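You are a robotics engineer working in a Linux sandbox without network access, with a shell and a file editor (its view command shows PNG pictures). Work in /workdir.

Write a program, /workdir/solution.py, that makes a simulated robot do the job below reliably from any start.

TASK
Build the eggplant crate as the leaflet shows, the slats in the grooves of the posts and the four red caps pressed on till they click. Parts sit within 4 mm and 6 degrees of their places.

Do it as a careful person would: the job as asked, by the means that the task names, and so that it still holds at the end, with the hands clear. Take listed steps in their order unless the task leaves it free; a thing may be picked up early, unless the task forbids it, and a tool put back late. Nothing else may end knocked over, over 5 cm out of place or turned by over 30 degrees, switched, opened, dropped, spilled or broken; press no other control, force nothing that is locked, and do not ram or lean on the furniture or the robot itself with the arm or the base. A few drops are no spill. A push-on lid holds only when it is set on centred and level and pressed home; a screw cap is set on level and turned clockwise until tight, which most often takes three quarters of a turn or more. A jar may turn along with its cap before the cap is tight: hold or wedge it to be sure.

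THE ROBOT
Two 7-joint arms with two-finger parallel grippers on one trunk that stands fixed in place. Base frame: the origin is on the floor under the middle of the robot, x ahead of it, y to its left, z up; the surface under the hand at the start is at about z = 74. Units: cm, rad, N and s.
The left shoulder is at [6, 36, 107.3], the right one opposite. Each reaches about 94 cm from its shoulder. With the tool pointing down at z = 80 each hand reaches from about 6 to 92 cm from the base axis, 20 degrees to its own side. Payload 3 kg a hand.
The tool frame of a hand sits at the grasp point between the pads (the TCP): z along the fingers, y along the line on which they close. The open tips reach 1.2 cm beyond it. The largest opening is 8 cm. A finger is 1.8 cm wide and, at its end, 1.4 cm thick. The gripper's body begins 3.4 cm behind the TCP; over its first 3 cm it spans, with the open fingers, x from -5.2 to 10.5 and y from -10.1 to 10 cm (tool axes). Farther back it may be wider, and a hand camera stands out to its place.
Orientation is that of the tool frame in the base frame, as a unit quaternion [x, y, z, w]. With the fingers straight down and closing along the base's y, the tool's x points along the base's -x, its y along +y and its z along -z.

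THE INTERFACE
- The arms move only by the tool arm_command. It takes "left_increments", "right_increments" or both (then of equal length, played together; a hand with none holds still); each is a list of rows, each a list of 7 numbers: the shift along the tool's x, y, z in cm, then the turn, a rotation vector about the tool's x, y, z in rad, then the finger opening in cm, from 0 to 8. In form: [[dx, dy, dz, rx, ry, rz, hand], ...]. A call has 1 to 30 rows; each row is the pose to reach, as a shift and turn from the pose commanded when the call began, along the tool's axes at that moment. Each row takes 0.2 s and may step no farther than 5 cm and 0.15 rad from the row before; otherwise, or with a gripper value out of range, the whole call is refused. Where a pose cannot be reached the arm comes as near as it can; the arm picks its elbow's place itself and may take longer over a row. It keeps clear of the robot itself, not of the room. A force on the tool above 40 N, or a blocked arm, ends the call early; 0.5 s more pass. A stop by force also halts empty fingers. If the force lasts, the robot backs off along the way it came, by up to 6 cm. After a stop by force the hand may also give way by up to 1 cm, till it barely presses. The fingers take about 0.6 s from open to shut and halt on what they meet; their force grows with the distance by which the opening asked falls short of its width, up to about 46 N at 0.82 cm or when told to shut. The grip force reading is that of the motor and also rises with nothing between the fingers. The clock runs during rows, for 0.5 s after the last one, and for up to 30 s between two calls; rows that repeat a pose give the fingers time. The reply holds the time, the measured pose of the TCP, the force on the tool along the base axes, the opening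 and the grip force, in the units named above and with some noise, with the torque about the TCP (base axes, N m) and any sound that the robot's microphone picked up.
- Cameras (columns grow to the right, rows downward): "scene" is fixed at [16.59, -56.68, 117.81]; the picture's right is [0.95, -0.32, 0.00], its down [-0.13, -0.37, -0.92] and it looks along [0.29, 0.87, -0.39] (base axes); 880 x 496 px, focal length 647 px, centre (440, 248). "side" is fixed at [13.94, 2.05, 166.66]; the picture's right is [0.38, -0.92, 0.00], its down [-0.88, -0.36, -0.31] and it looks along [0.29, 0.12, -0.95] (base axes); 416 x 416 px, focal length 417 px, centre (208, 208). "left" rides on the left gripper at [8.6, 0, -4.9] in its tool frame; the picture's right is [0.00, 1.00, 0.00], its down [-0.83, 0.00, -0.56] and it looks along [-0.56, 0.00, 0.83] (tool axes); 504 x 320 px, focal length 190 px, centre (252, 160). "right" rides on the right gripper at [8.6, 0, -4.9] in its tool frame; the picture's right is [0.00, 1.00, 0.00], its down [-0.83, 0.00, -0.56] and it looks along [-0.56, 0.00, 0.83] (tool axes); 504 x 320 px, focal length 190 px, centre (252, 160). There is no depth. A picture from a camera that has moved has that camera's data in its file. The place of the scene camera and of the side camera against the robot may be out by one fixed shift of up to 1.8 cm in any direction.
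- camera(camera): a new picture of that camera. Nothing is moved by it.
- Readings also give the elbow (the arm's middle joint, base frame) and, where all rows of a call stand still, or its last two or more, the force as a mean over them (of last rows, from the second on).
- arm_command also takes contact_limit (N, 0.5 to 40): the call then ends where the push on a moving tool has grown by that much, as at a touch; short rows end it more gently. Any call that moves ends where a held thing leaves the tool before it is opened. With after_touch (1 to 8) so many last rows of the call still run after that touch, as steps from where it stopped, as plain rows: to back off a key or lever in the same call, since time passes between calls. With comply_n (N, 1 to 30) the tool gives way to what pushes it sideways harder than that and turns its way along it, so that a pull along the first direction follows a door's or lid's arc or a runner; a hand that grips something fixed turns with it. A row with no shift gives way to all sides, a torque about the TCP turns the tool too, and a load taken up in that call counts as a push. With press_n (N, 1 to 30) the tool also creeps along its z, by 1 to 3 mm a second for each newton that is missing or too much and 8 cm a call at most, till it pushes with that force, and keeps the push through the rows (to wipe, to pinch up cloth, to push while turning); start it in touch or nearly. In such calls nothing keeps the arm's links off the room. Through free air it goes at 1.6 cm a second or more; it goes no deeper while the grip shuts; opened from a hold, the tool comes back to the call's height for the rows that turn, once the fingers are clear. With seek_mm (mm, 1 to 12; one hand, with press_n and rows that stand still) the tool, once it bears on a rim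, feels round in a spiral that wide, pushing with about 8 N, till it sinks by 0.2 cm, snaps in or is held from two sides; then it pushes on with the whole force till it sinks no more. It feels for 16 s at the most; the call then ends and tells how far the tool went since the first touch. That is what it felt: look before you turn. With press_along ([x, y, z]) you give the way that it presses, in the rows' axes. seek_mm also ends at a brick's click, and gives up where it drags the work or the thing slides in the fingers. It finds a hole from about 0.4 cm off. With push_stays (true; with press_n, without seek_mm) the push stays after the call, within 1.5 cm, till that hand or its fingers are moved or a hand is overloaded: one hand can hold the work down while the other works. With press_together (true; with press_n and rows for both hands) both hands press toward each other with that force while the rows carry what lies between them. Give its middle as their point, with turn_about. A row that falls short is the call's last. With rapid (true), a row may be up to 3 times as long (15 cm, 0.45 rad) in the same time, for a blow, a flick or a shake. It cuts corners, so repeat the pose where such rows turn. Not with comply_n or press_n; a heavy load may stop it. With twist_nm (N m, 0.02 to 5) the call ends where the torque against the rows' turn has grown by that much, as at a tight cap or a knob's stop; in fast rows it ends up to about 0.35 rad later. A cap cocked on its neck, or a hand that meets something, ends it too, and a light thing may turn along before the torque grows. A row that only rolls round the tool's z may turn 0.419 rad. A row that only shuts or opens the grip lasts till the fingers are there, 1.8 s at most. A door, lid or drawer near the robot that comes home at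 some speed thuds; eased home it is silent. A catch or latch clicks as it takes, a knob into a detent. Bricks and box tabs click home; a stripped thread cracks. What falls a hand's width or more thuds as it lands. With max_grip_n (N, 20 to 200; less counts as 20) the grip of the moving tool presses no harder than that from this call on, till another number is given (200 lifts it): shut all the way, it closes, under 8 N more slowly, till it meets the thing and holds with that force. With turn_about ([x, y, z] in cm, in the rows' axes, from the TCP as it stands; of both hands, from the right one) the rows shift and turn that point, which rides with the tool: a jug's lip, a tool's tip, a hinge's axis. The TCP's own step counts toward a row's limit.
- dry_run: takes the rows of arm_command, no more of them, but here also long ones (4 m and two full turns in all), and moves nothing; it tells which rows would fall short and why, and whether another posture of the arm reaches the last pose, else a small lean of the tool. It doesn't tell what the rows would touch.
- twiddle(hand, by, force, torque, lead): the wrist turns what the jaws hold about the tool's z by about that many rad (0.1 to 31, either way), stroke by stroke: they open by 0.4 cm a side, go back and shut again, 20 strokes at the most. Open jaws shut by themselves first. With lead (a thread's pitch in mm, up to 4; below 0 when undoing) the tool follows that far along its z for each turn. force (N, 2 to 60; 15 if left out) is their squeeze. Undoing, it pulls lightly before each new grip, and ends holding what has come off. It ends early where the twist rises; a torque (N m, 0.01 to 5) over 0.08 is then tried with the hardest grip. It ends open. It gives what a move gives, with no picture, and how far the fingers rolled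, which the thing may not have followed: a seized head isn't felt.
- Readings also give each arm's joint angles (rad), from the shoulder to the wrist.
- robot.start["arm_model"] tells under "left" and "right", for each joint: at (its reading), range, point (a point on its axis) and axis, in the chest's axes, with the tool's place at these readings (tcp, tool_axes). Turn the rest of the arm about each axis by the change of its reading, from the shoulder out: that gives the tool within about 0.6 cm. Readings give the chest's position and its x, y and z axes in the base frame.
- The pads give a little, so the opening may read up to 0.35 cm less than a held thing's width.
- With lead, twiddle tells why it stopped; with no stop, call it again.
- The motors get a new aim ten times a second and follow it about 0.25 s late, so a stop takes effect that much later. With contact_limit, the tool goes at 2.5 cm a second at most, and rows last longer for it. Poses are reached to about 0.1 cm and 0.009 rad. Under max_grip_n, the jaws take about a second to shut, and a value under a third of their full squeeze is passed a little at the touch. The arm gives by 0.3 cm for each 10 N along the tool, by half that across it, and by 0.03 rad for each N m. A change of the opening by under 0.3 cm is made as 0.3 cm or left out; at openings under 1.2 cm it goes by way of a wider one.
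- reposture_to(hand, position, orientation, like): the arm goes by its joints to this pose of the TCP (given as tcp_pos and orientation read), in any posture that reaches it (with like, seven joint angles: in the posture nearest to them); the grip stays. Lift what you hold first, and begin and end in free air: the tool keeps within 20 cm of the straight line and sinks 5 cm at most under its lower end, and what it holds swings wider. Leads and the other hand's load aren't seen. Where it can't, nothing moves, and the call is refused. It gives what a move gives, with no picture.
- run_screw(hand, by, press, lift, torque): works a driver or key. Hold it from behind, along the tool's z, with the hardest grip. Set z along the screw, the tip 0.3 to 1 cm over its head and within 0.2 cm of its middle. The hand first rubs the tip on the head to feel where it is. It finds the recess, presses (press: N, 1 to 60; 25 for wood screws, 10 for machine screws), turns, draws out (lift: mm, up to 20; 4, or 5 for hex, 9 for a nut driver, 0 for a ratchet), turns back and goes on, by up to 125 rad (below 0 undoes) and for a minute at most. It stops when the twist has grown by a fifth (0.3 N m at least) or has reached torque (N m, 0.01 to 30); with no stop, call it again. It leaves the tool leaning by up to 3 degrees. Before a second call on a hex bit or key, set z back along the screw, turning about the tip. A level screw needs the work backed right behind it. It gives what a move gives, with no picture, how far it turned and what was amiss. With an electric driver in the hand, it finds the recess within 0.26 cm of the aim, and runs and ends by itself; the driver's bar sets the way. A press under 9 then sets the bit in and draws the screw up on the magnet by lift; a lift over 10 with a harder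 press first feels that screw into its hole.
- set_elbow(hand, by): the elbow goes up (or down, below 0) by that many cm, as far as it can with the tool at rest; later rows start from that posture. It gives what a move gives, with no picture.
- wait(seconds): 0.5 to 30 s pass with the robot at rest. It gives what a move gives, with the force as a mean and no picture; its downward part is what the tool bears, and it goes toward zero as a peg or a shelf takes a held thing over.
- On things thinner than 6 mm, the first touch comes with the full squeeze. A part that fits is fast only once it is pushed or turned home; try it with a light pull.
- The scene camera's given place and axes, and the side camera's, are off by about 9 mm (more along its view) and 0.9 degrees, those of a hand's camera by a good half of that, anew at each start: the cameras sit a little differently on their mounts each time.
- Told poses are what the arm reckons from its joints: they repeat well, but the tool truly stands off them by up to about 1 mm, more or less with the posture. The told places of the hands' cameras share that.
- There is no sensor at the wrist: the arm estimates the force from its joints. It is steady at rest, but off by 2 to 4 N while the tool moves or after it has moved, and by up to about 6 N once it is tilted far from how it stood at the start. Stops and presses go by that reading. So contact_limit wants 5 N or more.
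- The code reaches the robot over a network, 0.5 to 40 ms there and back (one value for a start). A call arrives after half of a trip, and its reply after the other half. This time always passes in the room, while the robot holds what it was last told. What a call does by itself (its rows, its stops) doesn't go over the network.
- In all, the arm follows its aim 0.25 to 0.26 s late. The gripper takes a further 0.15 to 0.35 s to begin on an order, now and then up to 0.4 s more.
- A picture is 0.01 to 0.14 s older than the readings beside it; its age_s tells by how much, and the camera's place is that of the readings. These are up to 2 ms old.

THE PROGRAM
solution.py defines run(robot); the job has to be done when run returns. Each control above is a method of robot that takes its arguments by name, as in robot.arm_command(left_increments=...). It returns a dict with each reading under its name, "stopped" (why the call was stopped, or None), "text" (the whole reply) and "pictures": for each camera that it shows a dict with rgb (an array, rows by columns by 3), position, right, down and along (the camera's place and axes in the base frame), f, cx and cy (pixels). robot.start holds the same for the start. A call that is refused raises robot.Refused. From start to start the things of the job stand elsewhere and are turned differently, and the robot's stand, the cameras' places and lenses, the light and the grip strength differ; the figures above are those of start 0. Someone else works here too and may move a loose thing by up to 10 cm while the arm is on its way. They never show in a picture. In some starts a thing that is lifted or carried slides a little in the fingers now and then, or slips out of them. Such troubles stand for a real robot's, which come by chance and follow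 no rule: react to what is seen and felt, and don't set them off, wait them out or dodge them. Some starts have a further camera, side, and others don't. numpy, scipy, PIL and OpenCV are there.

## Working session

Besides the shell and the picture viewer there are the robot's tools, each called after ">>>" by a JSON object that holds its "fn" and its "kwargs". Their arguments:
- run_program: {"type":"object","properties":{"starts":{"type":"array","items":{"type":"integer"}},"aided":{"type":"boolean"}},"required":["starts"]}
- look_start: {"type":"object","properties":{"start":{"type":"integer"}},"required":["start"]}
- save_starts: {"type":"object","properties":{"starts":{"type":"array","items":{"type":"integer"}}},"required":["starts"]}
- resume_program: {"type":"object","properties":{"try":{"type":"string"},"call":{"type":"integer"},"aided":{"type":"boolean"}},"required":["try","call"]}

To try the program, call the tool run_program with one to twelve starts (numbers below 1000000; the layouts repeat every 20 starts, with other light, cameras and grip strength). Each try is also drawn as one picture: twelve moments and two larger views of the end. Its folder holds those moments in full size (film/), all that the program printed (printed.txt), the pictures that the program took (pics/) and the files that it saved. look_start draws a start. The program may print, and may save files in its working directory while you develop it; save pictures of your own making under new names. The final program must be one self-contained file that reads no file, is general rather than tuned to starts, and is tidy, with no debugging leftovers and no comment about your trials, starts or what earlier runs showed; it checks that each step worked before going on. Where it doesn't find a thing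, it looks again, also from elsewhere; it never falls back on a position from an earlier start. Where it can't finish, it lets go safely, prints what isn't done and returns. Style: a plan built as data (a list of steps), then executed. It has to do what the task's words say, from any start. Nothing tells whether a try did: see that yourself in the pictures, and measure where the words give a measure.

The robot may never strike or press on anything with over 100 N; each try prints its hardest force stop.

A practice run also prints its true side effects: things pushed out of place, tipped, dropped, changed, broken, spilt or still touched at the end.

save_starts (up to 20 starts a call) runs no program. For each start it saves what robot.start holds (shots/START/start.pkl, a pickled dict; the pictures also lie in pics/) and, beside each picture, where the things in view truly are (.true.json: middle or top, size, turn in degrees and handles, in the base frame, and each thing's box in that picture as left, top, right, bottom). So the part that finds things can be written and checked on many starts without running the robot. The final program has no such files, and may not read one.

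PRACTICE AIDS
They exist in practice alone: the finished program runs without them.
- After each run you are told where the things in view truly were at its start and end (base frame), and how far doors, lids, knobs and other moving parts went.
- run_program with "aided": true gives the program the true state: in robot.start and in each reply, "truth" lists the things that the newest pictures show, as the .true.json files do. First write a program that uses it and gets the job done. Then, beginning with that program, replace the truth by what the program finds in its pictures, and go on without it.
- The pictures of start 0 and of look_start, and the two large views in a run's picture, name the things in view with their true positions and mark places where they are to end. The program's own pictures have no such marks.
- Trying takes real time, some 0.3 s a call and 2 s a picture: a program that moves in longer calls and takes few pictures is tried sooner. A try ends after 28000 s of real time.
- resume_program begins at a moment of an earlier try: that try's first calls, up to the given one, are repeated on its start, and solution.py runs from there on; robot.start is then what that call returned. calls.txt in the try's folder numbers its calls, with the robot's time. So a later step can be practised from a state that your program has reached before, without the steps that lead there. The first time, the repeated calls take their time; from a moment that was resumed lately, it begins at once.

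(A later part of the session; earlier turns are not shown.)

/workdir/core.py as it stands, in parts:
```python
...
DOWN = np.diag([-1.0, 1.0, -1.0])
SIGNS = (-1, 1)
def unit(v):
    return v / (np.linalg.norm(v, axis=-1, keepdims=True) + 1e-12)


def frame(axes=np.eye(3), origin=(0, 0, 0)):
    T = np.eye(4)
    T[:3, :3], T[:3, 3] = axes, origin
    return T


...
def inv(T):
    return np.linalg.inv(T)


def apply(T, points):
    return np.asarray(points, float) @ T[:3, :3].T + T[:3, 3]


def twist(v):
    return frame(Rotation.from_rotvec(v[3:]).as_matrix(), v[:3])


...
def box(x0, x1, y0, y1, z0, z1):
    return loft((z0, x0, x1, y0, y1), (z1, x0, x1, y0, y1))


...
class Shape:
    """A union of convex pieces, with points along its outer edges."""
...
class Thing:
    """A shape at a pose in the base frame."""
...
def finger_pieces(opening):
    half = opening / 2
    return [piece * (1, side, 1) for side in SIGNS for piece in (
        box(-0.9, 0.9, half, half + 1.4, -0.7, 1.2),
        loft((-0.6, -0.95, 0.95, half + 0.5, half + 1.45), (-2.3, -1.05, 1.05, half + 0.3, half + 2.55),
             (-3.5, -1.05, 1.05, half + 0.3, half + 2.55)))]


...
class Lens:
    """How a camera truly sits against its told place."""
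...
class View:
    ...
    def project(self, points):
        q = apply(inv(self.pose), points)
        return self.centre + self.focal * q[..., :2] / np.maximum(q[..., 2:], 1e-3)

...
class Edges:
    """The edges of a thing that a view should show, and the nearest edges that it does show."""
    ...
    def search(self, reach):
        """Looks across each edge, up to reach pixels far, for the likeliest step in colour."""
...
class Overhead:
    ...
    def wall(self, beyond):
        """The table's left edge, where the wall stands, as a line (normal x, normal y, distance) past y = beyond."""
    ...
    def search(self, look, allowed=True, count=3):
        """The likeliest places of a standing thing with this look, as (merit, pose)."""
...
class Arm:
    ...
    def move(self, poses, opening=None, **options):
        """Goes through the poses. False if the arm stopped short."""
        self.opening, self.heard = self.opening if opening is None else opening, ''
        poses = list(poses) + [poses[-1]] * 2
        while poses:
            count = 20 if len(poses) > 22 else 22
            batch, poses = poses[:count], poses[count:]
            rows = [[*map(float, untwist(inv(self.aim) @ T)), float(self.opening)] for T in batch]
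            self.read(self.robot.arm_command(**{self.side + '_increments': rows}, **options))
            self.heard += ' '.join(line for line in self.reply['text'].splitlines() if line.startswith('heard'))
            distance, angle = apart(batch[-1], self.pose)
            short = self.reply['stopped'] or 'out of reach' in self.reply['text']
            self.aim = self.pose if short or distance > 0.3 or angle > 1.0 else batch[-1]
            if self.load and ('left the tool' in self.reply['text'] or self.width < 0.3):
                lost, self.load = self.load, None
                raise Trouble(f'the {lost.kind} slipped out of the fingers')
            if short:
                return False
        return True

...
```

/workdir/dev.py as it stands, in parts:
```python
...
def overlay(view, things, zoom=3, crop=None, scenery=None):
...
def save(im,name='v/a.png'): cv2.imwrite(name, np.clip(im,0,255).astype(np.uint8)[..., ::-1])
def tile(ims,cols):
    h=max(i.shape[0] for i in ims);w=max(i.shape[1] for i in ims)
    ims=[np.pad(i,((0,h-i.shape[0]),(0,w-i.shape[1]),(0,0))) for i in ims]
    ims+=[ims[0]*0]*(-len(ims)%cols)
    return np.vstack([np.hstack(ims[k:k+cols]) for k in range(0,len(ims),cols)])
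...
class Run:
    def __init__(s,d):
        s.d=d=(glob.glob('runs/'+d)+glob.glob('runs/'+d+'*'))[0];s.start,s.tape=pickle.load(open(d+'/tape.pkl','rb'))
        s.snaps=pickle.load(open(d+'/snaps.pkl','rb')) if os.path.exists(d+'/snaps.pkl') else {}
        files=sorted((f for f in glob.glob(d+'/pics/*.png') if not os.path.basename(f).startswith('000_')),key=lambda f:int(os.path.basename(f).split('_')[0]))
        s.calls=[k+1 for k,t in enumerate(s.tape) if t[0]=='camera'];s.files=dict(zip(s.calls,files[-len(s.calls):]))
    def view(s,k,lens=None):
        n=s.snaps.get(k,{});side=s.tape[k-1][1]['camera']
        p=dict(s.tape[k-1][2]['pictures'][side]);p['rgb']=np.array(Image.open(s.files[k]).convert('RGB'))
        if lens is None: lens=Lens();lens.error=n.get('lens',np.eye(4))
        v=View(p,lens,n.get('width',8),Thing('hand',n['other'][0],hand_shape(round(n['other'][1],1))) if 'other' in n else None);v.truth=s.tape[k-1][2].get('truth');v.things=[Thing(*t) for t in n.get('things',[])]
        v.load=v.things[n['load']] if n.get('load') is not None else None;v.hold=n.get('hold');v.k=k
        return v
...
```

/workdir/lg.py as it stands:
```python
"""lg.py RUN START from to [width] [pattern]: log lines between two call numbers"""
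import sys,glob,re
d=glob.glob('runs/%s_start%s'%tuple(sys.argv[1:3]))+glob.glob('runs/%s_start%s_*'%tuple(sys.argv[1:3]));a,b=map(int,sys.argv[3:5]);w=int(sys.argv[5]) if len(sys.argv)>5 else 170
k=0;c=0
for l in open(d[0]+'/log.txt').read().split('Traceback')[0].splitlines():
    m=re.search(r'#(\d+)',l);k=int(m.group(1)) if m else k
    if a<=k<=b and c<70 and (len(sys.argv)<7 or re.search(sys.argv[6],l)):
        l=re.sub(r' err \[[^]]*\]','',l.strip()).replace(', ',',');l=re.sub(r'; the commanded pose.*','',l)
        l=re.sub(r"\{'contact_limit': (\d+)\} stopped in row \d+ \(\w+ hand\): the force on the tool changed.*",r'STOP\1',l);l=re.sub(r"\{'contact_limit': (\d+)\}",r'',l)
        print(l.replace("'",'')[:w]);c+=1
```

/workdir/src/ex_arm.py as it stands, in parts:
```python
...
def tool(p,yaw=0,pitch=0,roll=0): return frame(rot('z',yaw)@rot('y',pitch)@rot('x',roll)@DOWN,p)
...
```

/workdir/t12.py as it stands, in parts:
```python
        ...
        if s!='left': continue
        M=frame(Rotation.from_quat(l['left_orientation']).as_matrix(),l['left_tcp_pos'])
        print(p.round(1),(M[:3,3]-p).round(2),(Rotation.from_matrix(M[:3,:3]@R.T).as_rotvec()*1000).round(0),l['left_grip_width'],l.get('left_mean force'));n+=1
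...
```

View /workdir/v/a.png

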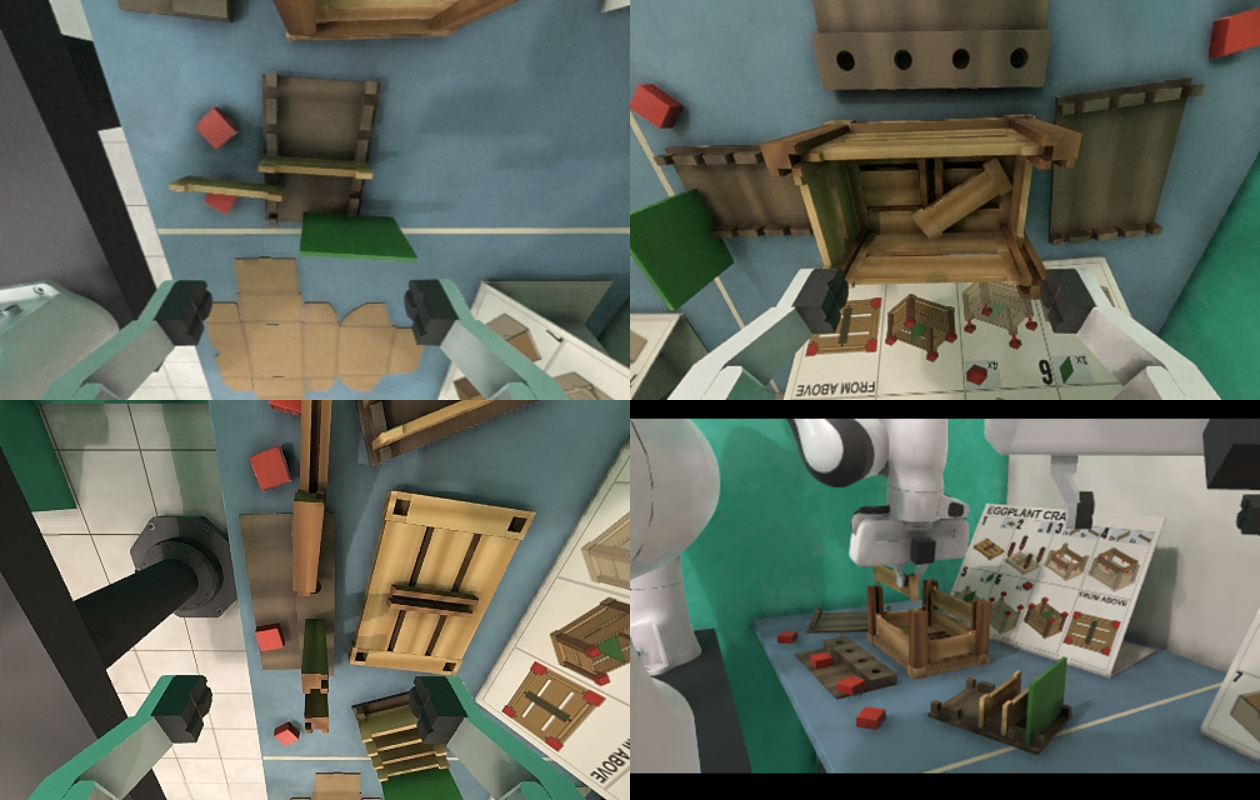

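```bash
cd /workdir; python - <<'E'
import re,glob,numpy as np
for d in sorted(glob.glob('runs/01[34]_*'),key=lambda d:int(re.findall(r'\d+',d)[-1])):
    out=[];n=0
    for l in open(d+'/log.txt'):
        if l.startswith('== fit_part'): s=re.findall(r"\('(\w+)",l)[0];k=re.findall(r'#(\d+)',l)[0];n+=1;first=True
        m=re.search(r'LOAD d\[(.*?)\] tilt (\S+)/(\S+)',l)
        if m and first:
            first=False;v=np.array(eval(m.group(1)));t=float(m.group(2));t2=float(m.group(3).strip(';'))
            if np.linalg.norm(v)>0.3 or abs(t-t2)>2: out.append('%s#%s%s t%.0f'%(s,k,v.tolist(),t))
    print(d[5:],n,' '.join(out))
E
python lg.py 014 6 151 176 160 | grep -v "fit #"
```

```text
014_start0 12 
014_start1 11 
014_start2 17 
014_start3 17 
014_start4 17 
014_start5 12 
014_start6 8 
013_start7 2 
014_start7 16 
013_start8 20 
013_start9 19 cap#280[-0.02, -0.05, 0.35] t1
014_start10 19 cap#320[-0.43, -0.01, -0.17] t0 cap#347[0.08, -0.02, -0.01] t180
014_start11 1 
014_start12 11 
014_start13 19 short#147[0.2, 0.12, -0.31] t2
best short slat (54.55 5.68 75.80|7.3 -0.2 0.1) d [-0.01 0.11 0.05|0.1 -0.3 0.3] 0.86
best short slat (54.59 5.68 75.75|7.3 -0.0 -0.0) d [0.00 0.02 0.00|-0.0 -0.0 0.3] 0.85
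== fit_part (short slat,1,0) #151 t 362
choose 5.1 short slat (49.75 -7.54 74.80|25.6 0.1 -0.1) grip (-2.50 0.00 3.44|0.0 10.0 0.0) open 2.1999999999999997 2.1s
#152 r [35.96,-43.97,106.04,50.1,-19.99,0.07] w 8.0 F [1.64,1.64,0.43] ey -27
#153 l [47.31,-8.33,83.28,24.49,9.95,-5.25] w 2.21 F [-0.37,0.02,-1.41] ey 22
best short slat (49.60 -7.31 74.80|25.2 0.0 -0.1) d [0.01 0.01 0.00|0.0 -0.1 -0.3] 0.87
#155 l [47.14,-8.16,78.23,24.49,9.95,-5.25] w 2.21 F [0.34,0.25,0.57] ey 21 
#156 l [47.14,-8.15,78.33,24.48,9.97,-5.37] w 0.64 F [0.18,0.09,2.44] ey 21
#157 l [47.19,-8.14,80.71,24.49,9.95,-5.25] w 0.64 F [-0.07,0.26,-2.68] ey 21
#158 l [49.8,24.36,90.06,6.54,10.36,-0.21] w 0.64 F [0.21,1.62,-1.16] ey 34
#159 r [52.37,8.32,98.25,89.84,-35.15,-0.03] w 8.0 F [0.79,1.45,0.63] ey -29
truth #160 LOAD d[0.1,-0.05,0.09] tilt 1/0.4
best short slat (52.36 24.65 86.59|6.6 0.0 -0.1) d [-0.03 -0.00 0.02|0.0 -0.3 0.0] 0.57
best short slat (52.36 24.66 86.60|6.6 0.1 -0.1) d [-1.64 0.00 -0.72|0.0 23.7 0.0] 0.82
best short slat (52.36 24.65 86.59|6.7 0.0 -0.1) d [-0.00 -0.00 0.00|0.0 -0.0 0.0] 0.57
#162 l [49.82,24.2,89.19,6.68,9.87,0.12] w 0.64 F [-1.4,0.83,-0.64] ey 33
#163 l [49.75,24.28,88.41,7.26,9.89,0.05] w 0.66 F [0.2,2.1,-1.2] ey 33 STOP7
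#164 l [49.7,24.25,90.26,7.25,10.94,-0.11] w 0.66 F [-0.57,1.73,-1.27] ey 34
#165 l [49.79,24.27,90.13,6.66,11.04,-0.16] w 0.64 F [-1.26,0.89,-1.04] ey 33
truth #166 LOAD d[-0.04,-0.03,-0.18] tilt 7/0.7
best short slat (52.54 24.65 86.57|6.7 -0.9 -0.0) d [0.25 0.00 -0.05|-0.0 -1.7 -0.0] 0.49
best short slat (52.71 24.67 86.98|6.7 -5.9 0.0) d [-1.09 0.00 -0.58|0.0 17.4 0.0] 0.83
best short slat (52.71 24.69 86.96|6.8 -5.9 0.0) d [0.19 0.02 0.39|0.0 -4.9 0.1] 0.62
#168 l [49.72,24.21,89.2,6.58,16.82,-0.19] w 0.64 F [0.78,1.34,-1.45] ey 33
#169 l [49.78,24.37,88.99,6.73,16.58,0.05] w 0.64 F [-1.7,0.7,0.9] ey 33 STOP7
#170 l [49.73,24.36,90.0,6.83,16.7,-0.04] w 0.64 F [-2.07,-0.61,1.07] ey 33
#171 l [49.7,24.36,90.05,6.69,17.07,-0.27] w 0.64 F [-0.15,1.28,-1.31] ey 33
truth #172 LOAD d[0.06,-0.03,0.11] tilt 1/0.3
best short slat (52.31 24.74 86.58|6.8 -0.7 -0.2) d [0.04 0.01 -0.01|0.0 -0.9 0.0] 0.59
best short slat (52.32 24.74 86.58|6.8 -0.9 -0.2) d [-1.58 0.00 -0.78|0.0 22.9 0.0] 0.79
best short slat (52.32 24.74 86.57|6.8 -1.1 -0.2) d [0.01 -0.00 -0.01|-0.0 -0.3 -0.0] 0.60
#174 l [49.76,24.23,89.25,6.76,18.2,0.15] w 0.64 F [-1.82,2.28,-0.92] ey 33
#175 l [49.77,24.31,89.11,6.28,18.2,0.08] w 0.64 F [-0.5,1.9,-2.4] ey 33 STOP7
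#176 l [49.76,24.39,90.23,6.28,18.2,0.08] w 0.64 F [-2.54,0.22,-2.1] ey 33
!! Trouble in fit_part the short slat does not go in
```

```bash
cd /workdir; python - <<'E'
from dev import *
r=Run('014_start6');print([k for k in r.calls if k>150])
ims=[]
for k,k2 in ((160,166),(161,166)):
    v=r.view(k);T=r.view(166).things;T=v.things
    near=[t for t in T if t.kind in('post','floor') or t is v.load]
    c=v.project(v.load.middle);crop=(max(c[0]-105,0),max(c[1]-75,0),c[0]+105,c[1]+75)
    ims.append(overlay(v,near,3,crop,T))
save(tile(ims,2))
E
grep -E "^ *(fit #161|fit #15[01])" runs/014_start6/log.txt | cut -c1-170
```

```text
[151, 154, 160, 161, 166, 167, 172, 173]
     fit #151 floor 7 v2 (53.44 15.11 73.95|96.9 0.0 -0.0) d [0.09 -0.01 0.00|-0.0 0.0 0.1] sup 0.90 3272 
     fit #161 floor 8 v1 (53.44 15.10 73.95|97.0 -0.0 -0.0) d [-0.01 0.00 -0.00|0.0 -0.0 0.1] sup 0.88 2460 
     fit #161 floor 8 v1 (53.44 15.10 73.95|97.0 -0.0 -0.0) d [-0.00 0.00 0.00|-0.0 -0.0 -0.0] sup 0.93 1660 lens [-0.23 0.16 0.65|-0.3 0.1 -0.2]
     fit #161 post 1 v2 (58.47 25.32 75.75|-172.7 -0.0 0.1) d [0.01 -0.01 0.00|0.0 0.0 0.0] sup 0.89 279 
     fit #161 post 1 v2 (46.15 23.80 75.75|-82.2 -0.1 -0.0) d [0.03 0.02 0.00|-0.0 0.1 0.9] sup 0.87 474 
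```

View /workdir/v/a.png

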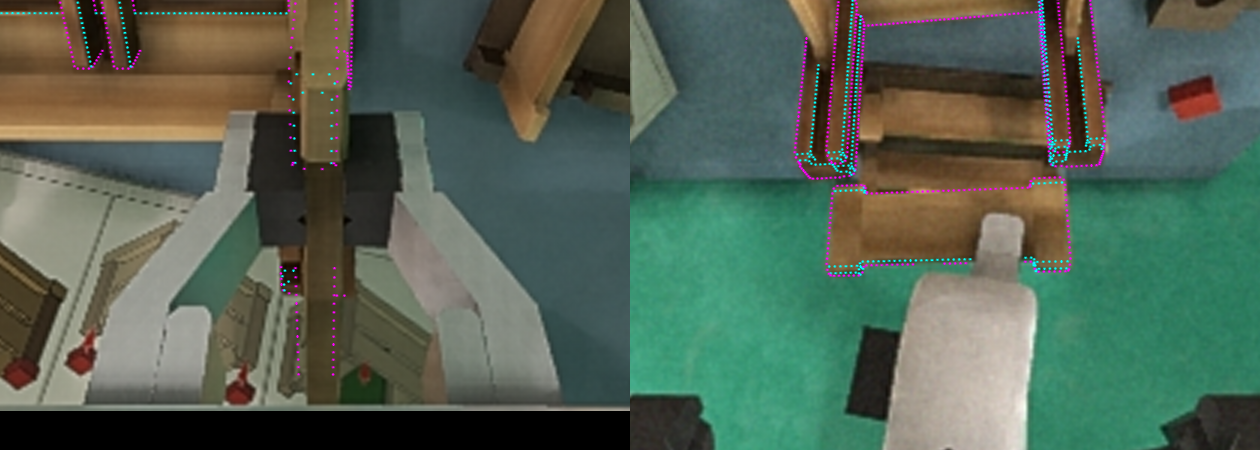

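```bash
cd /workdir; grep -h "fit #.* floor 1 v1[01] .*lens" runs/014_*/log.txt | sed 's/.*sup/sup/'; python - <<'E'
from dev import *
r=Run('014_start2')
acc=[]
for k in r.calls[:11]:
    v=r.view(k);acc.append(v.rgb)
L=r.view(r.calls[14]).lens if r.view(r.calls[14]).told is not None else None
L=Lens();L.error=[s for k,s in sorted(r.snaps.items()) if s['side']=='left'][-1]['lens']
v=r.view(r.calls[1],L);v.rgb=np.median(acc,0)
pads=Thing('p',v.tool,Shape([p for p in finger_pieces(8.0)][::2],0.15));v.hands=[]
a=overlay(v,[pads],6,(120,205,220,300));b=overlay(v,[pads],6,(300,205,400,300))
save(tile([a,b],2))
E
```

```text
sup 0.86 13191 lens [0.01 -0.37 1.19|0.1 0.6 0.4]
sup 0.87 11754 lens [0.33 0.04 0.33|-0.4 -0.2 0.3]
sup 0.87 11526 lens [-0.45 -0.06 -0.21|-0.0 -0.2 0.2]
sup 0.87 11567 lens [0.12 0.26 0.63|-0.3 0.1 -0.2]
sup 0.87 11322 lens [-0.60 0.18 0.49|0.1 -0.1 0.5]
sup 0.87 10933 lens [-0.08 -0.20 0.22|0.1 -0.5 0.1]
sup 0.86 11162 lens [-0.01 0.04 -0.67|-0.3 0.2 -0.5]
sup 0.82 10747 lens [-0.24 0.16 -0.87|0.4 -0.4 0.6]
sup 0.85 11618 lens [-0.35 -0.02 -0.43|-0.4 0.4 0.5]
sup 0.89 11820 lens [0.06 0.37 0.29|-0.8 -0.2 0.1]
sup 0.84 11106 lens [0.19 -0.21 -1.09|-0.3 -0.2 -0.2]
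sup 0.87 11234 lens [0.25 -0.00 0.55|-0.3 -0.4 0.5]
```

View /workdir/v/a.png

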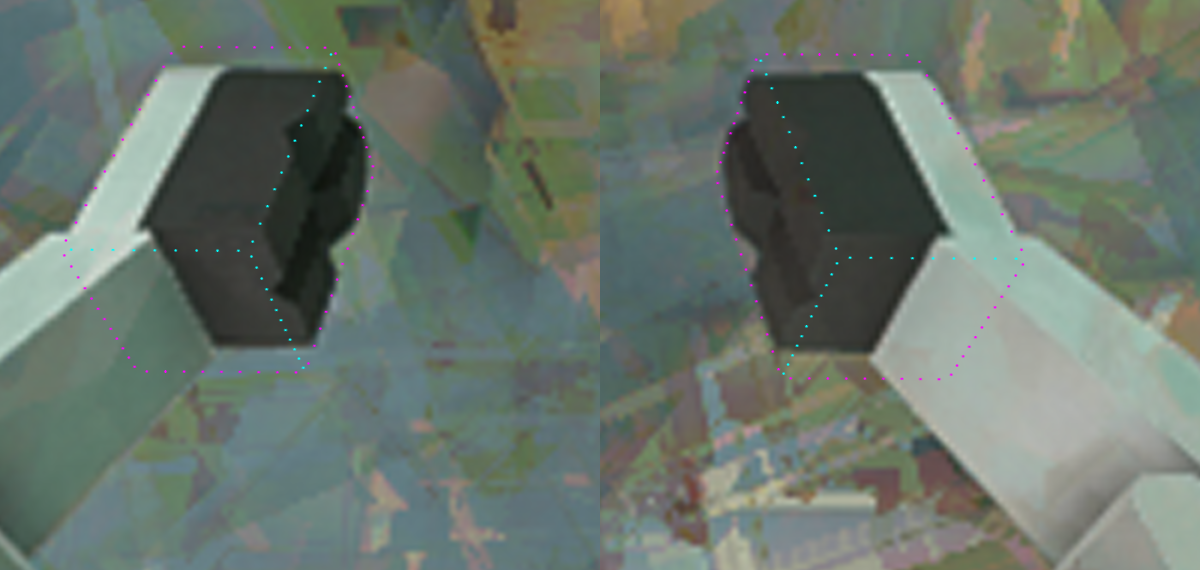

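```bash
cd /workdir; cat > t20.py <<'E'
from dev import *
# per-edge mean pixel offsets of a pad box in the survey views, with the survey's lens
def padshape(x0,x1,y1,z0,z1):
    return Shape([box(x0,x1,s*4.0,s*y1,z0,z1) for s in SIGNS],0.08)
par=[float(a) for a in sys.argv[1:6]] if len((sys:=__import__('sys')).argv)>5 else [-0.9,0.9,5.0,-0.7,1.2]
sh=padshape(*par);rows={}
for d in sorted(glob.glob('runs/01[34]_*')):
    r=Run(d[5:]);L=Lens();L.error=[s for k,s in sorted(r.snaps.items()) if s['side']=='left'][-1]['lens']
    acc={}
    for k in r.calls[:9]:
        v=r.view(k,L);v.hands=[];t=Thing('p',v.tool,sh);e=Edges(v,t,[]).search(6)
        p=sh.points[e.index];q=apply(inv(v.pose)@t.pose,p)
        for ed in np.unique(sh.edge[e.index]):
            s=(sh.edge[e.index]==ed)&(abs(p[:,1])>4.25)&(e.from_end if 0 else sh.from_end[e.index]>0.15)
            if s.sum()>2:
                mid=tuple(np.round(sh.points[sh.edge==ed].mean(0),1).tolist())
                n=e.normals[s].mean(0);sg=np.sign(n[np.argmax(abs(n))])
                acc.setdefault(mid,[]).append(np.median(e.offset[s])*sg)
    for m,a in acc.items(): rows.setdefault(m,[]).append(np.median(a))
for m,a in rows.items(): print(m,'mean %.2f sd %.2f'%(np.mean(a),np.std(a)),np.round(a,1).tolist())
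E
python t20.py -0.9 0.9 5.0 -0.55 1.0
```

```text
(-0.9, -4.5, -0.5) mean -0.16 sd 0.69 [-1.3, -0.2, 0.8, 0.6, 0.1, -0.3, -1.2, 0.1, 0.6, -1.0, 0.5, -0.4, 0.1, 0.4, -1.2]
(-0.0, -5.0, -0.6) mean 3.06 sd 0.94 [3.5, 2.7, 2.0, 2.4, 2.0, 2.9, 3.1, 2.9, 2.2, 3.6, 4.1, 3.1, 2.0, 5.6, 3.6]
(0.9, -5.0, 0.2) mean 1.19 sd 1.39 [1.5, 1.7, 1.5, 2.4, 1.1, 1.2, 0.5, 1.6, 1.4, 1.6, 3.0, 1.6, 0.7, -3.5, 1.6]
(0.9, -4.5, -0.5) mean 0.29 sd 0.56 [-0.3, 0.4, 1.0, 1.1, 0.4, 0.1, -0.9, 0.4, 0.7, -0.5, 0.9, 0.3, 0.2, 0.8, -0.4]
(0.9, -4.5, 1.0) mean 0.82 sd 0.49 [0.3, 1.1, 1.4, 1.0, 0.9, 0.6, -0.3, 0.8, 1.1, 0.5, 1.5, 1.0, 1.0, 1.5, 0.2]
(-0.9, 4.5, -0.5) mean -0.10 sd 0.59 [-0.6, -0.2, 0.6, 0.5, 0.4, -0.2, -1.2, -0.1, 0.5, -1.2, 0.5, -0.3, 0.2, 0.4, -0.7]
(-0.0, 5.0, -0.6) mean -2.54 sd 1.27 [-4.3, -2.9, -1.6, -1.1, -2.8, -3.1, -4.2, -2.0, -1.6, -3.8, -1.0, -3.2, -2.6, 0.1, -4.0]
(0.9, 4.5, -0.5) mean 0.33 sd 0.63 [-0.0, 0.2, 0.6, 1.1, 1.0, 0.4, -1.0, 0.2, 1.1, -0.9, 0.9, 0.1, 0.4, 0.9, -0.1]
(0.9, 4.5, 1.0) mean 1.02 sd 0.41 [1.0, 1.0, 1.4, 1.1, 1.2, 0.9, 0.2, 0.8, 1.3, 0.1, 1.4, 1.2, 1.2, 1.7, 0.8]
(0.9, 5.0, 0.2) mean -1.25 sd 0.89 [-2.6, -1.7, -0.9, -0.9, -1.9, -1.7, -1.7, -0.5, -1.1, -1.4, -0.1, -1.9, -1.3, 1.1, -2.1]
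```

```bash
cd /workdir; cat > t21.py <<'E'
from dev import *
for d in sorted(glob.glob('runs/01[34]_*')):
    st,tape=pickle.load(open(d+'/tape.pkl','rb'));prev=None;sn=pickle.load(open(d+'/snaps.pkl','rb'));wall=sn[max(sn)]['wall']
    sh=np.array([6,36,107.3]);c=0
    for k,(n,kw,rep) in enumerate(tape):
        if n=='arm_command' and 'left_increments' in kw:
            q=np.array(rep['left_joint angles']);e=np.array(rep['left_elbow'])
            T=frame(Rotation.from_quat(rep['left_orientation']).as_matrix(),rep['left_tcp_pos'])
            a=Rotation.from_matrix(T[:3,:3]@DOWN).as_euler('ZYX',degrees=True)
            line='#%d %s %s q%s e%s'%(k+1,np.round(T[:3,3]).astype(int).tolist(),a[:2].round().astype(int).tolist(),q.round(1).tolist(),e.round().astype(int).tolist())
            gap=wall[2]-e[:2]@wall[:2]
            if prev and gap<15 and e[1]-prev[1]>3 and c<3: print(d[5:],'gap %.1f'%gap);print('   ',prev[0].replace(', ',','));print('   ',line.replace(', ',','));c+=1
            prev=line,e[1]
E
python t21.py | head -48
```

```text
013_start8 gap 12.8
    #112 [66,14,86] [-88,10] q[0.3,0.6,0.1,1.8,-0.3,0.9,-0.9] e[29,29,129]
    #116 [70,31,83] [-179,-5] q[-0.3,0.7,0.4,1.8,-0.4,0.9,-2.8] e[32,40,127]
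013_start8 gap 12.3
    #225 [71,-6,81] [165,10] q[0.1,1.1,0.6,1.3,-0.7,0.8,-2.5] e[36,27,116]
    #226 [69,24,90] [-178,10] q[-0.5,0.5,0.7,2.0,-0.6,0.6,-2.5] e[28,41,131]
014_start0 gap 14.4
    #219 [41,-8,81] [173,-20] q[-0.1,0.9,0.9,2.0,-0.5,0.9,-2.1] e[34,31,123]
    #220 [57,8,90] [-176,-20] q[-0.4,0.7,1.0,1.8,-0.4,1.2,-2.3] e[32,39,127]
014_start0 gap 10.0
    #235 [41,-12,81] [175,-25] q[0.1,1.0,0.9,1.8,-0.5,1.1,-2.1] e[34,28,121]
    #236 [51,15,91] [-180,-25] q[-0.7,0.6,1.1,2.1,-0.4,1.2,-2.4] e[27,43,131]
014_start1 gap 14.2
    #195 [41,35,83] [-79,20] q[-0.2,0.1,0.3,2.8,-0.8,0.5,-0.6] e[16,36,138]
    #197 [48,41,83] [11,10] q[-0.3,0.2,0.2,2.5,-0.1,0.6,0.1] e[19,39,137]
014_start10 gap 10.9
    #342 [27,14,76] [15,25] q[0.8,0.3,-0.1,2.7,0.9,0.5,0.2] e[18,24,135]
    #343 [27,14,100] [16,25] q[0.8,-0.5,-0.1,2.7,0.3,1.2,0.8] e[1,42,139]
014_start12 gap 15.0
    #180 [57,19,90] [-89,15] q[0.0,0.3,0.3,2.2,-0.5,0.9,-0.8] e[22,33,135]
    #184 [52,43,83] [-21,10] q[-0.2,0.3,0.1,2.4,-0.3,0.6,-0.2] e[22,38,136]
014_start12 gap 12.6
    #215 [51,-10,100] [-155,-25] q[-0.3,0.8,1.2,1.7,-0.4,1.1,-1.7] e[32,35,126]
    #216 [46,12,108] [-36,10] q[-1.5,0.3,2.1,2.2,-0.3,1.3,0.2] e[14,41,139]
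014_start4 gap 15.0
    #183 [57,14,90] [-92,10] q[0.1,0.3,0.3,2.1,-0.4,0.8,-0.9] e[23,31,135]
    #187 [54,42,83] [-16,10] q[-0.1,0.3,0.0,2.3,-0.1,0.7,-0.3] e[23,38,135]
014_start7 gap 12.4
    #259 [44,18,110] [0,20] q[-0.8,-0.5,1.1,2.2,0.4,1.6,0.0] e[4,24,137]
    #261 [60,18,110] [0,15] q[-0.7,0.4,1.2,1.7,-0.3,1.5,0.5] e[23,40,135]
014_start7 gap 13.1
    #267 [28,0,78] [-46,15] q[-0.0,0.6,0.9,2.4,-0.7,0.8,0.7] e[29,30,130]
    #268 [42,13,88] [-1,15] q[-0.8,0.3,1.3,2.5,-0.3,0.8,0.7] e[20,40,136]
```

```bash
cd /workdir; cat > t22.py <<'E'
from dev import *
import sys
class Chain:
    def __init__(s,start,side):
        m=start['arm_model'][side];c=np.array(start['chest position']);A=np.array(start['chest axes']).T
        s.at=np.array(m['at']);s.range=np.array(m['range']);s.p=np.array(m['point'])@A.T+c;s.a=unit(np.array(m['axis'])@A.T)
        s.tool=frame(A@np.array(m['tool_axes']).T,A@m['tcp']+c)
    def fk(s,q):
        R=Rotation.from_rotvec(s.a*(q-s.at)[:,None]).as_matrix();T=np.eye(4);P=[];A=[]
        for k in range(7):
            P.append(T[:3,:3]@s.p[k]+T[:3,3]);A.append(T[:3,:3]@s.a[k]);T=T@frame(R[k],s.p[k]-R[k]@s.p[k])
        return T@s.tool,np.array(P),np.array(A)
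    def step(s,q,goal,gain=0,rest=None,n=3):
        for _ in range(n):
            T,P,A=s.fk(q);J=np.vstack([np.cross(A,T[:3,3]-P).T/100,A.T]);e=np.r_[(goal[:3,3]-T[:3,3])/100,Rotation.from_matrix(goal[:3,:3]@T[:3,:3].T).as_rotvec()]
            Ji=J.T@np.linalg.inv(J@J.T+1e-5*np.eye(6));q=q+Ji@e
            if gain: q=q+gain/n*(np.eye(7)-Ji@J)@(rest-q)
        return q
if __name__=='__main__':
  data=[]
  for d in ('014_start0','014_start7','014_start12','013_start8','014_start10'):
    st,tape=pickle.load(open('runs/'+d+'/tape.pkl','rb'));ch=Chain(st,'left');prev=st
    if not data: T,P,A=ch.fk(np.array(st['left_joint angles']));print(T[:3,3],st['left_tcp_pos'],P.round(1).tolist(),st['left_elbow'])
    for k,(n,kw,rep) in enumerate(tape):
        if n!='arm_command': continue
        if 'left_increments' in kw and not rep['stopped']:
            q=np.array(prev['left_joint angles']);T0=ch.fk(q)[0];rows=kw['left_increments']
            data.append((ch,q,[T0@twist(np.array(r[:6])) for r in rows],np.array(rep['left_joint angles']),np.array(st['left_joint angles']),d,k+1))
        prev=rep
  pickle.dump(data,open('/tmp/ik.pkl','wb'))
  for gain,rest in ((0,None),(0.01,'start'),(0.03,'start'),(0.03,'mid'),(0.1,'start')):
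    err=[]
    for ch,q,goals,q1,q0,d,k in data[::2]:
        for g in goals: q=ch.step(q,g,gain,q0 if rest=='start' else ch.range.mean(1),2)
        err.append(ch.fk(q)[1][3,1]-ch.fk(q1)[1][3,1])
    err=np.array(err);print(gain,rest,'rms %.2f mean %.2f max %.1f %.1f'%(err.std(),err.mean(),err.min(),err.max()),np.percentile(abs(err),[50,90,98]).round(2))
E
python t22.py 2>&1 | tail -8 | cut -c1-420
```

```text
[57.04402166 36.11971683 99.56258352] [57.0, 36.17, 99.56] [[6.0, 36.0, 107.3], [6.0, 36.0, 107.3], [5.5, 36.0, 138.9], [13.7, 36.0, 139.0], [48.2, 36.1, 120.3], [48.2, 36.1, 120.3], [57.0, 36.1, 109.6]] [13.71, 35.99, 138.99]
0 None rms 0.13 mean 0.01 max -0.6 1.4 [0.03 0.15 0.41]
0.01 start rms 0.26 mean 0.04 max -1.1 2.3 [0.07 0.39 0.74]
0.03 start rms 1.09 mean 0.07 max -14.3 12.5 [0.2  0.89 1.78]
0.03 mid rms 1.09 mean -0.15 max -15.2 10.7 [0.26 0.95 1.82]
0.1 start rms 1.38 mean 0.18 max -9.1 10.6 [0.55 1.94 3.65]
```

```bash
cd /workdir; python lg.py 014 13 309 315 140 | head -9;  python lg.py 014 13 319 328 140 | grep -E "choose|w [0-3]|fit #"; echo; python lg.py 014 10 338 342 140; grep "best cap" runs/014_start10/log.txt | head -8 | cut -c1-110; python - <<'E'
from dev import *
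for n,k in (('0',236),('7',280),('12',217)):
    st,tape=pickle.load(open('runs/014_start%s/tape.pkl'%n,'rb'));sn=pickle.load(open('runs/014_start%s/snaps.pkl'%n,'rb'));w=sn[max(sn)]['wall']
    e=np.array(tape[k-1][2]['left_elbow']);print('gap at contact',round(w[2]-e[:2]@w[:2],1),end='; ')
r=Run('014_start13');r2=Run('014_start10')
ims=[]
for r,k in ((r,[k for k in r.calls if k>309][0]),(r2,[k for k in r2.calls if k>338][0])):
    v=r.view(k);c=min((t for t in v.things if t.kind=='cap'),key=lambda t:np.linalg.norm(t.middle-v.tool[:3,3]));p=v.project(c.middle)
    ims.append(overlay(v,[c],3,(p[0]-80,p[1]-45,p[0]+80,p[1]+45),v.things))
save(tile(ims,2))
E
```

```text
#309 r [35.92,-43.93,105.95,50.02,-20.31,-0.07] w 8.0 F [-0.49,2.3,0.04] ey -32
#311 l [56.34,57.7,80.64,93.74,-10.07,-0.0] w 5.63 F [-0.43,-0.48,0.28] ey 42
fit #312 cap 1 v1 (56.33 57.77 74.00|33.5 -0.0 0.0) d [0.02 0.03 0.00|0.0 -0.0 -0.2] sup 0.81 188
#313 l [56.27,57.81,75.62,93.25,-10.07,0.04] w 5.63 F [-0.92,0.3,1.09] ey 43 
#314 l [56.21,57.83,75.61,93.25,-10.07,0.04] w 4.13 F [-0.75,0.28,1.03] ey 43
!! Trouble in fit_part the fingers missed the cap
== take_stock #314 t 744
#315 l [56.31,57.8,100.14,93.25,-10.07,0.04] w 4.13 F [-1.14,1.21,1.51] ey 39
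choose 0.8 cap (66.67 15.11 84.10|-0.8 -0.0 -0.0) grip (0.00 0.00 1.72|0.0 25.0 0.0) open 4.6 0.2s
fit #321 cap 1 v1 (68.14 15.82 84.10|-2.1 -0.0 -0.0) d [1.46 0.73 0.00|-0.0 -0.0 -1.3] sup 0.55 173
#323 l [68.14,15.87,85.85,-2.44,25.06,-0.43] w 0.0 F [-1.32,0.8,2.49] ey 29
#324 l [68.17,15.89,99.97,-2.56,24.95,-0.45] w 0.0 F [-0.95,1.46,1.95] ey 30
choose 1.0 cap (66.45 15.02 84.10|31.1 0.0 -0.0) grip (0.00 0.00 1.72|0.0 25.0 0.0) open 4.6 0.2s

#338 r [35.8,-44.06,105.74,49.77,-20.26,-0.13] w 7.99 F [-2.36,-0.52,-1.55] ey -35
#339 l [26.69,13.83,80.72,14.23,25.02,-0.02] w 5.54 F [-0.43,0.39,1.08] ey 29
fit #340 cap 1 v1 (27.01 13.80 74.00|45.2 0.0 -0.0) d [0.23 -0.15 -0.00|-0.0 0.0 0.8] sup 0.99 168
#341 l [27.03,13.72,75.76,15.37,24.89,0.33] w 5.54 F [-2.21,-1.23,1.76] ey 24 
#342 l [27.03,13.72,75.75,15.37,24.89,0.33] w 4.1 F [-2.37,-1.22,1.94] ey 24
!! Trouble in fit_part the fingers missed the cap
== take_stock #342 t 800
     best cap (26.95 13.76 74.24|44.8 -4.7 -3.7) d [0.14 -0.01 0.14|-1.7 -5.9 44.6] 0.92
     best cap (26.79 13.73 74.00|43.9 -0.0 0.0) d [-0.13 0.10 0.00|0.0 -0.0 -0.9] 0.73
     best cap (27.46 5.59 74.25|73.6 -2.6 -7.4) d [0.07 -0.01 0.15|-4.7 -7.0 73.3] 0.92
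     best cap (27.26 5.53 74.00|72.3 -0.0 0.0) d [-0.12 0.17 0.00|0.0 -0.0 -1.3] 0.73
     best cap (33.66 43.26 74.08|-5.3 -0.8 4.2) d [0.00 0.26 -0.02|4.1 -1.0 -5.3] 0.99
     best cap (33.64 43.18 74.00|-4.5 -0.0 0.0) d [-0.02 -0.09 0.00|0.0 -0.0 0.9] 0.94
     best cap (38.22 -9.22 74.05|45.3 -1.4 -0.2) d [0.03 -0.09 -0.05|0.3 -1.4 45.3] 0.96
     best cap (38.18 -9.28 74.00|45.3 -0.0 0.0) d [-0.07 -0.02 0.00|0.0 -0.0 -0.1] 0.95
gap at contact 10.0; gap at contact 11.0; gap at contact 10.9; 
```

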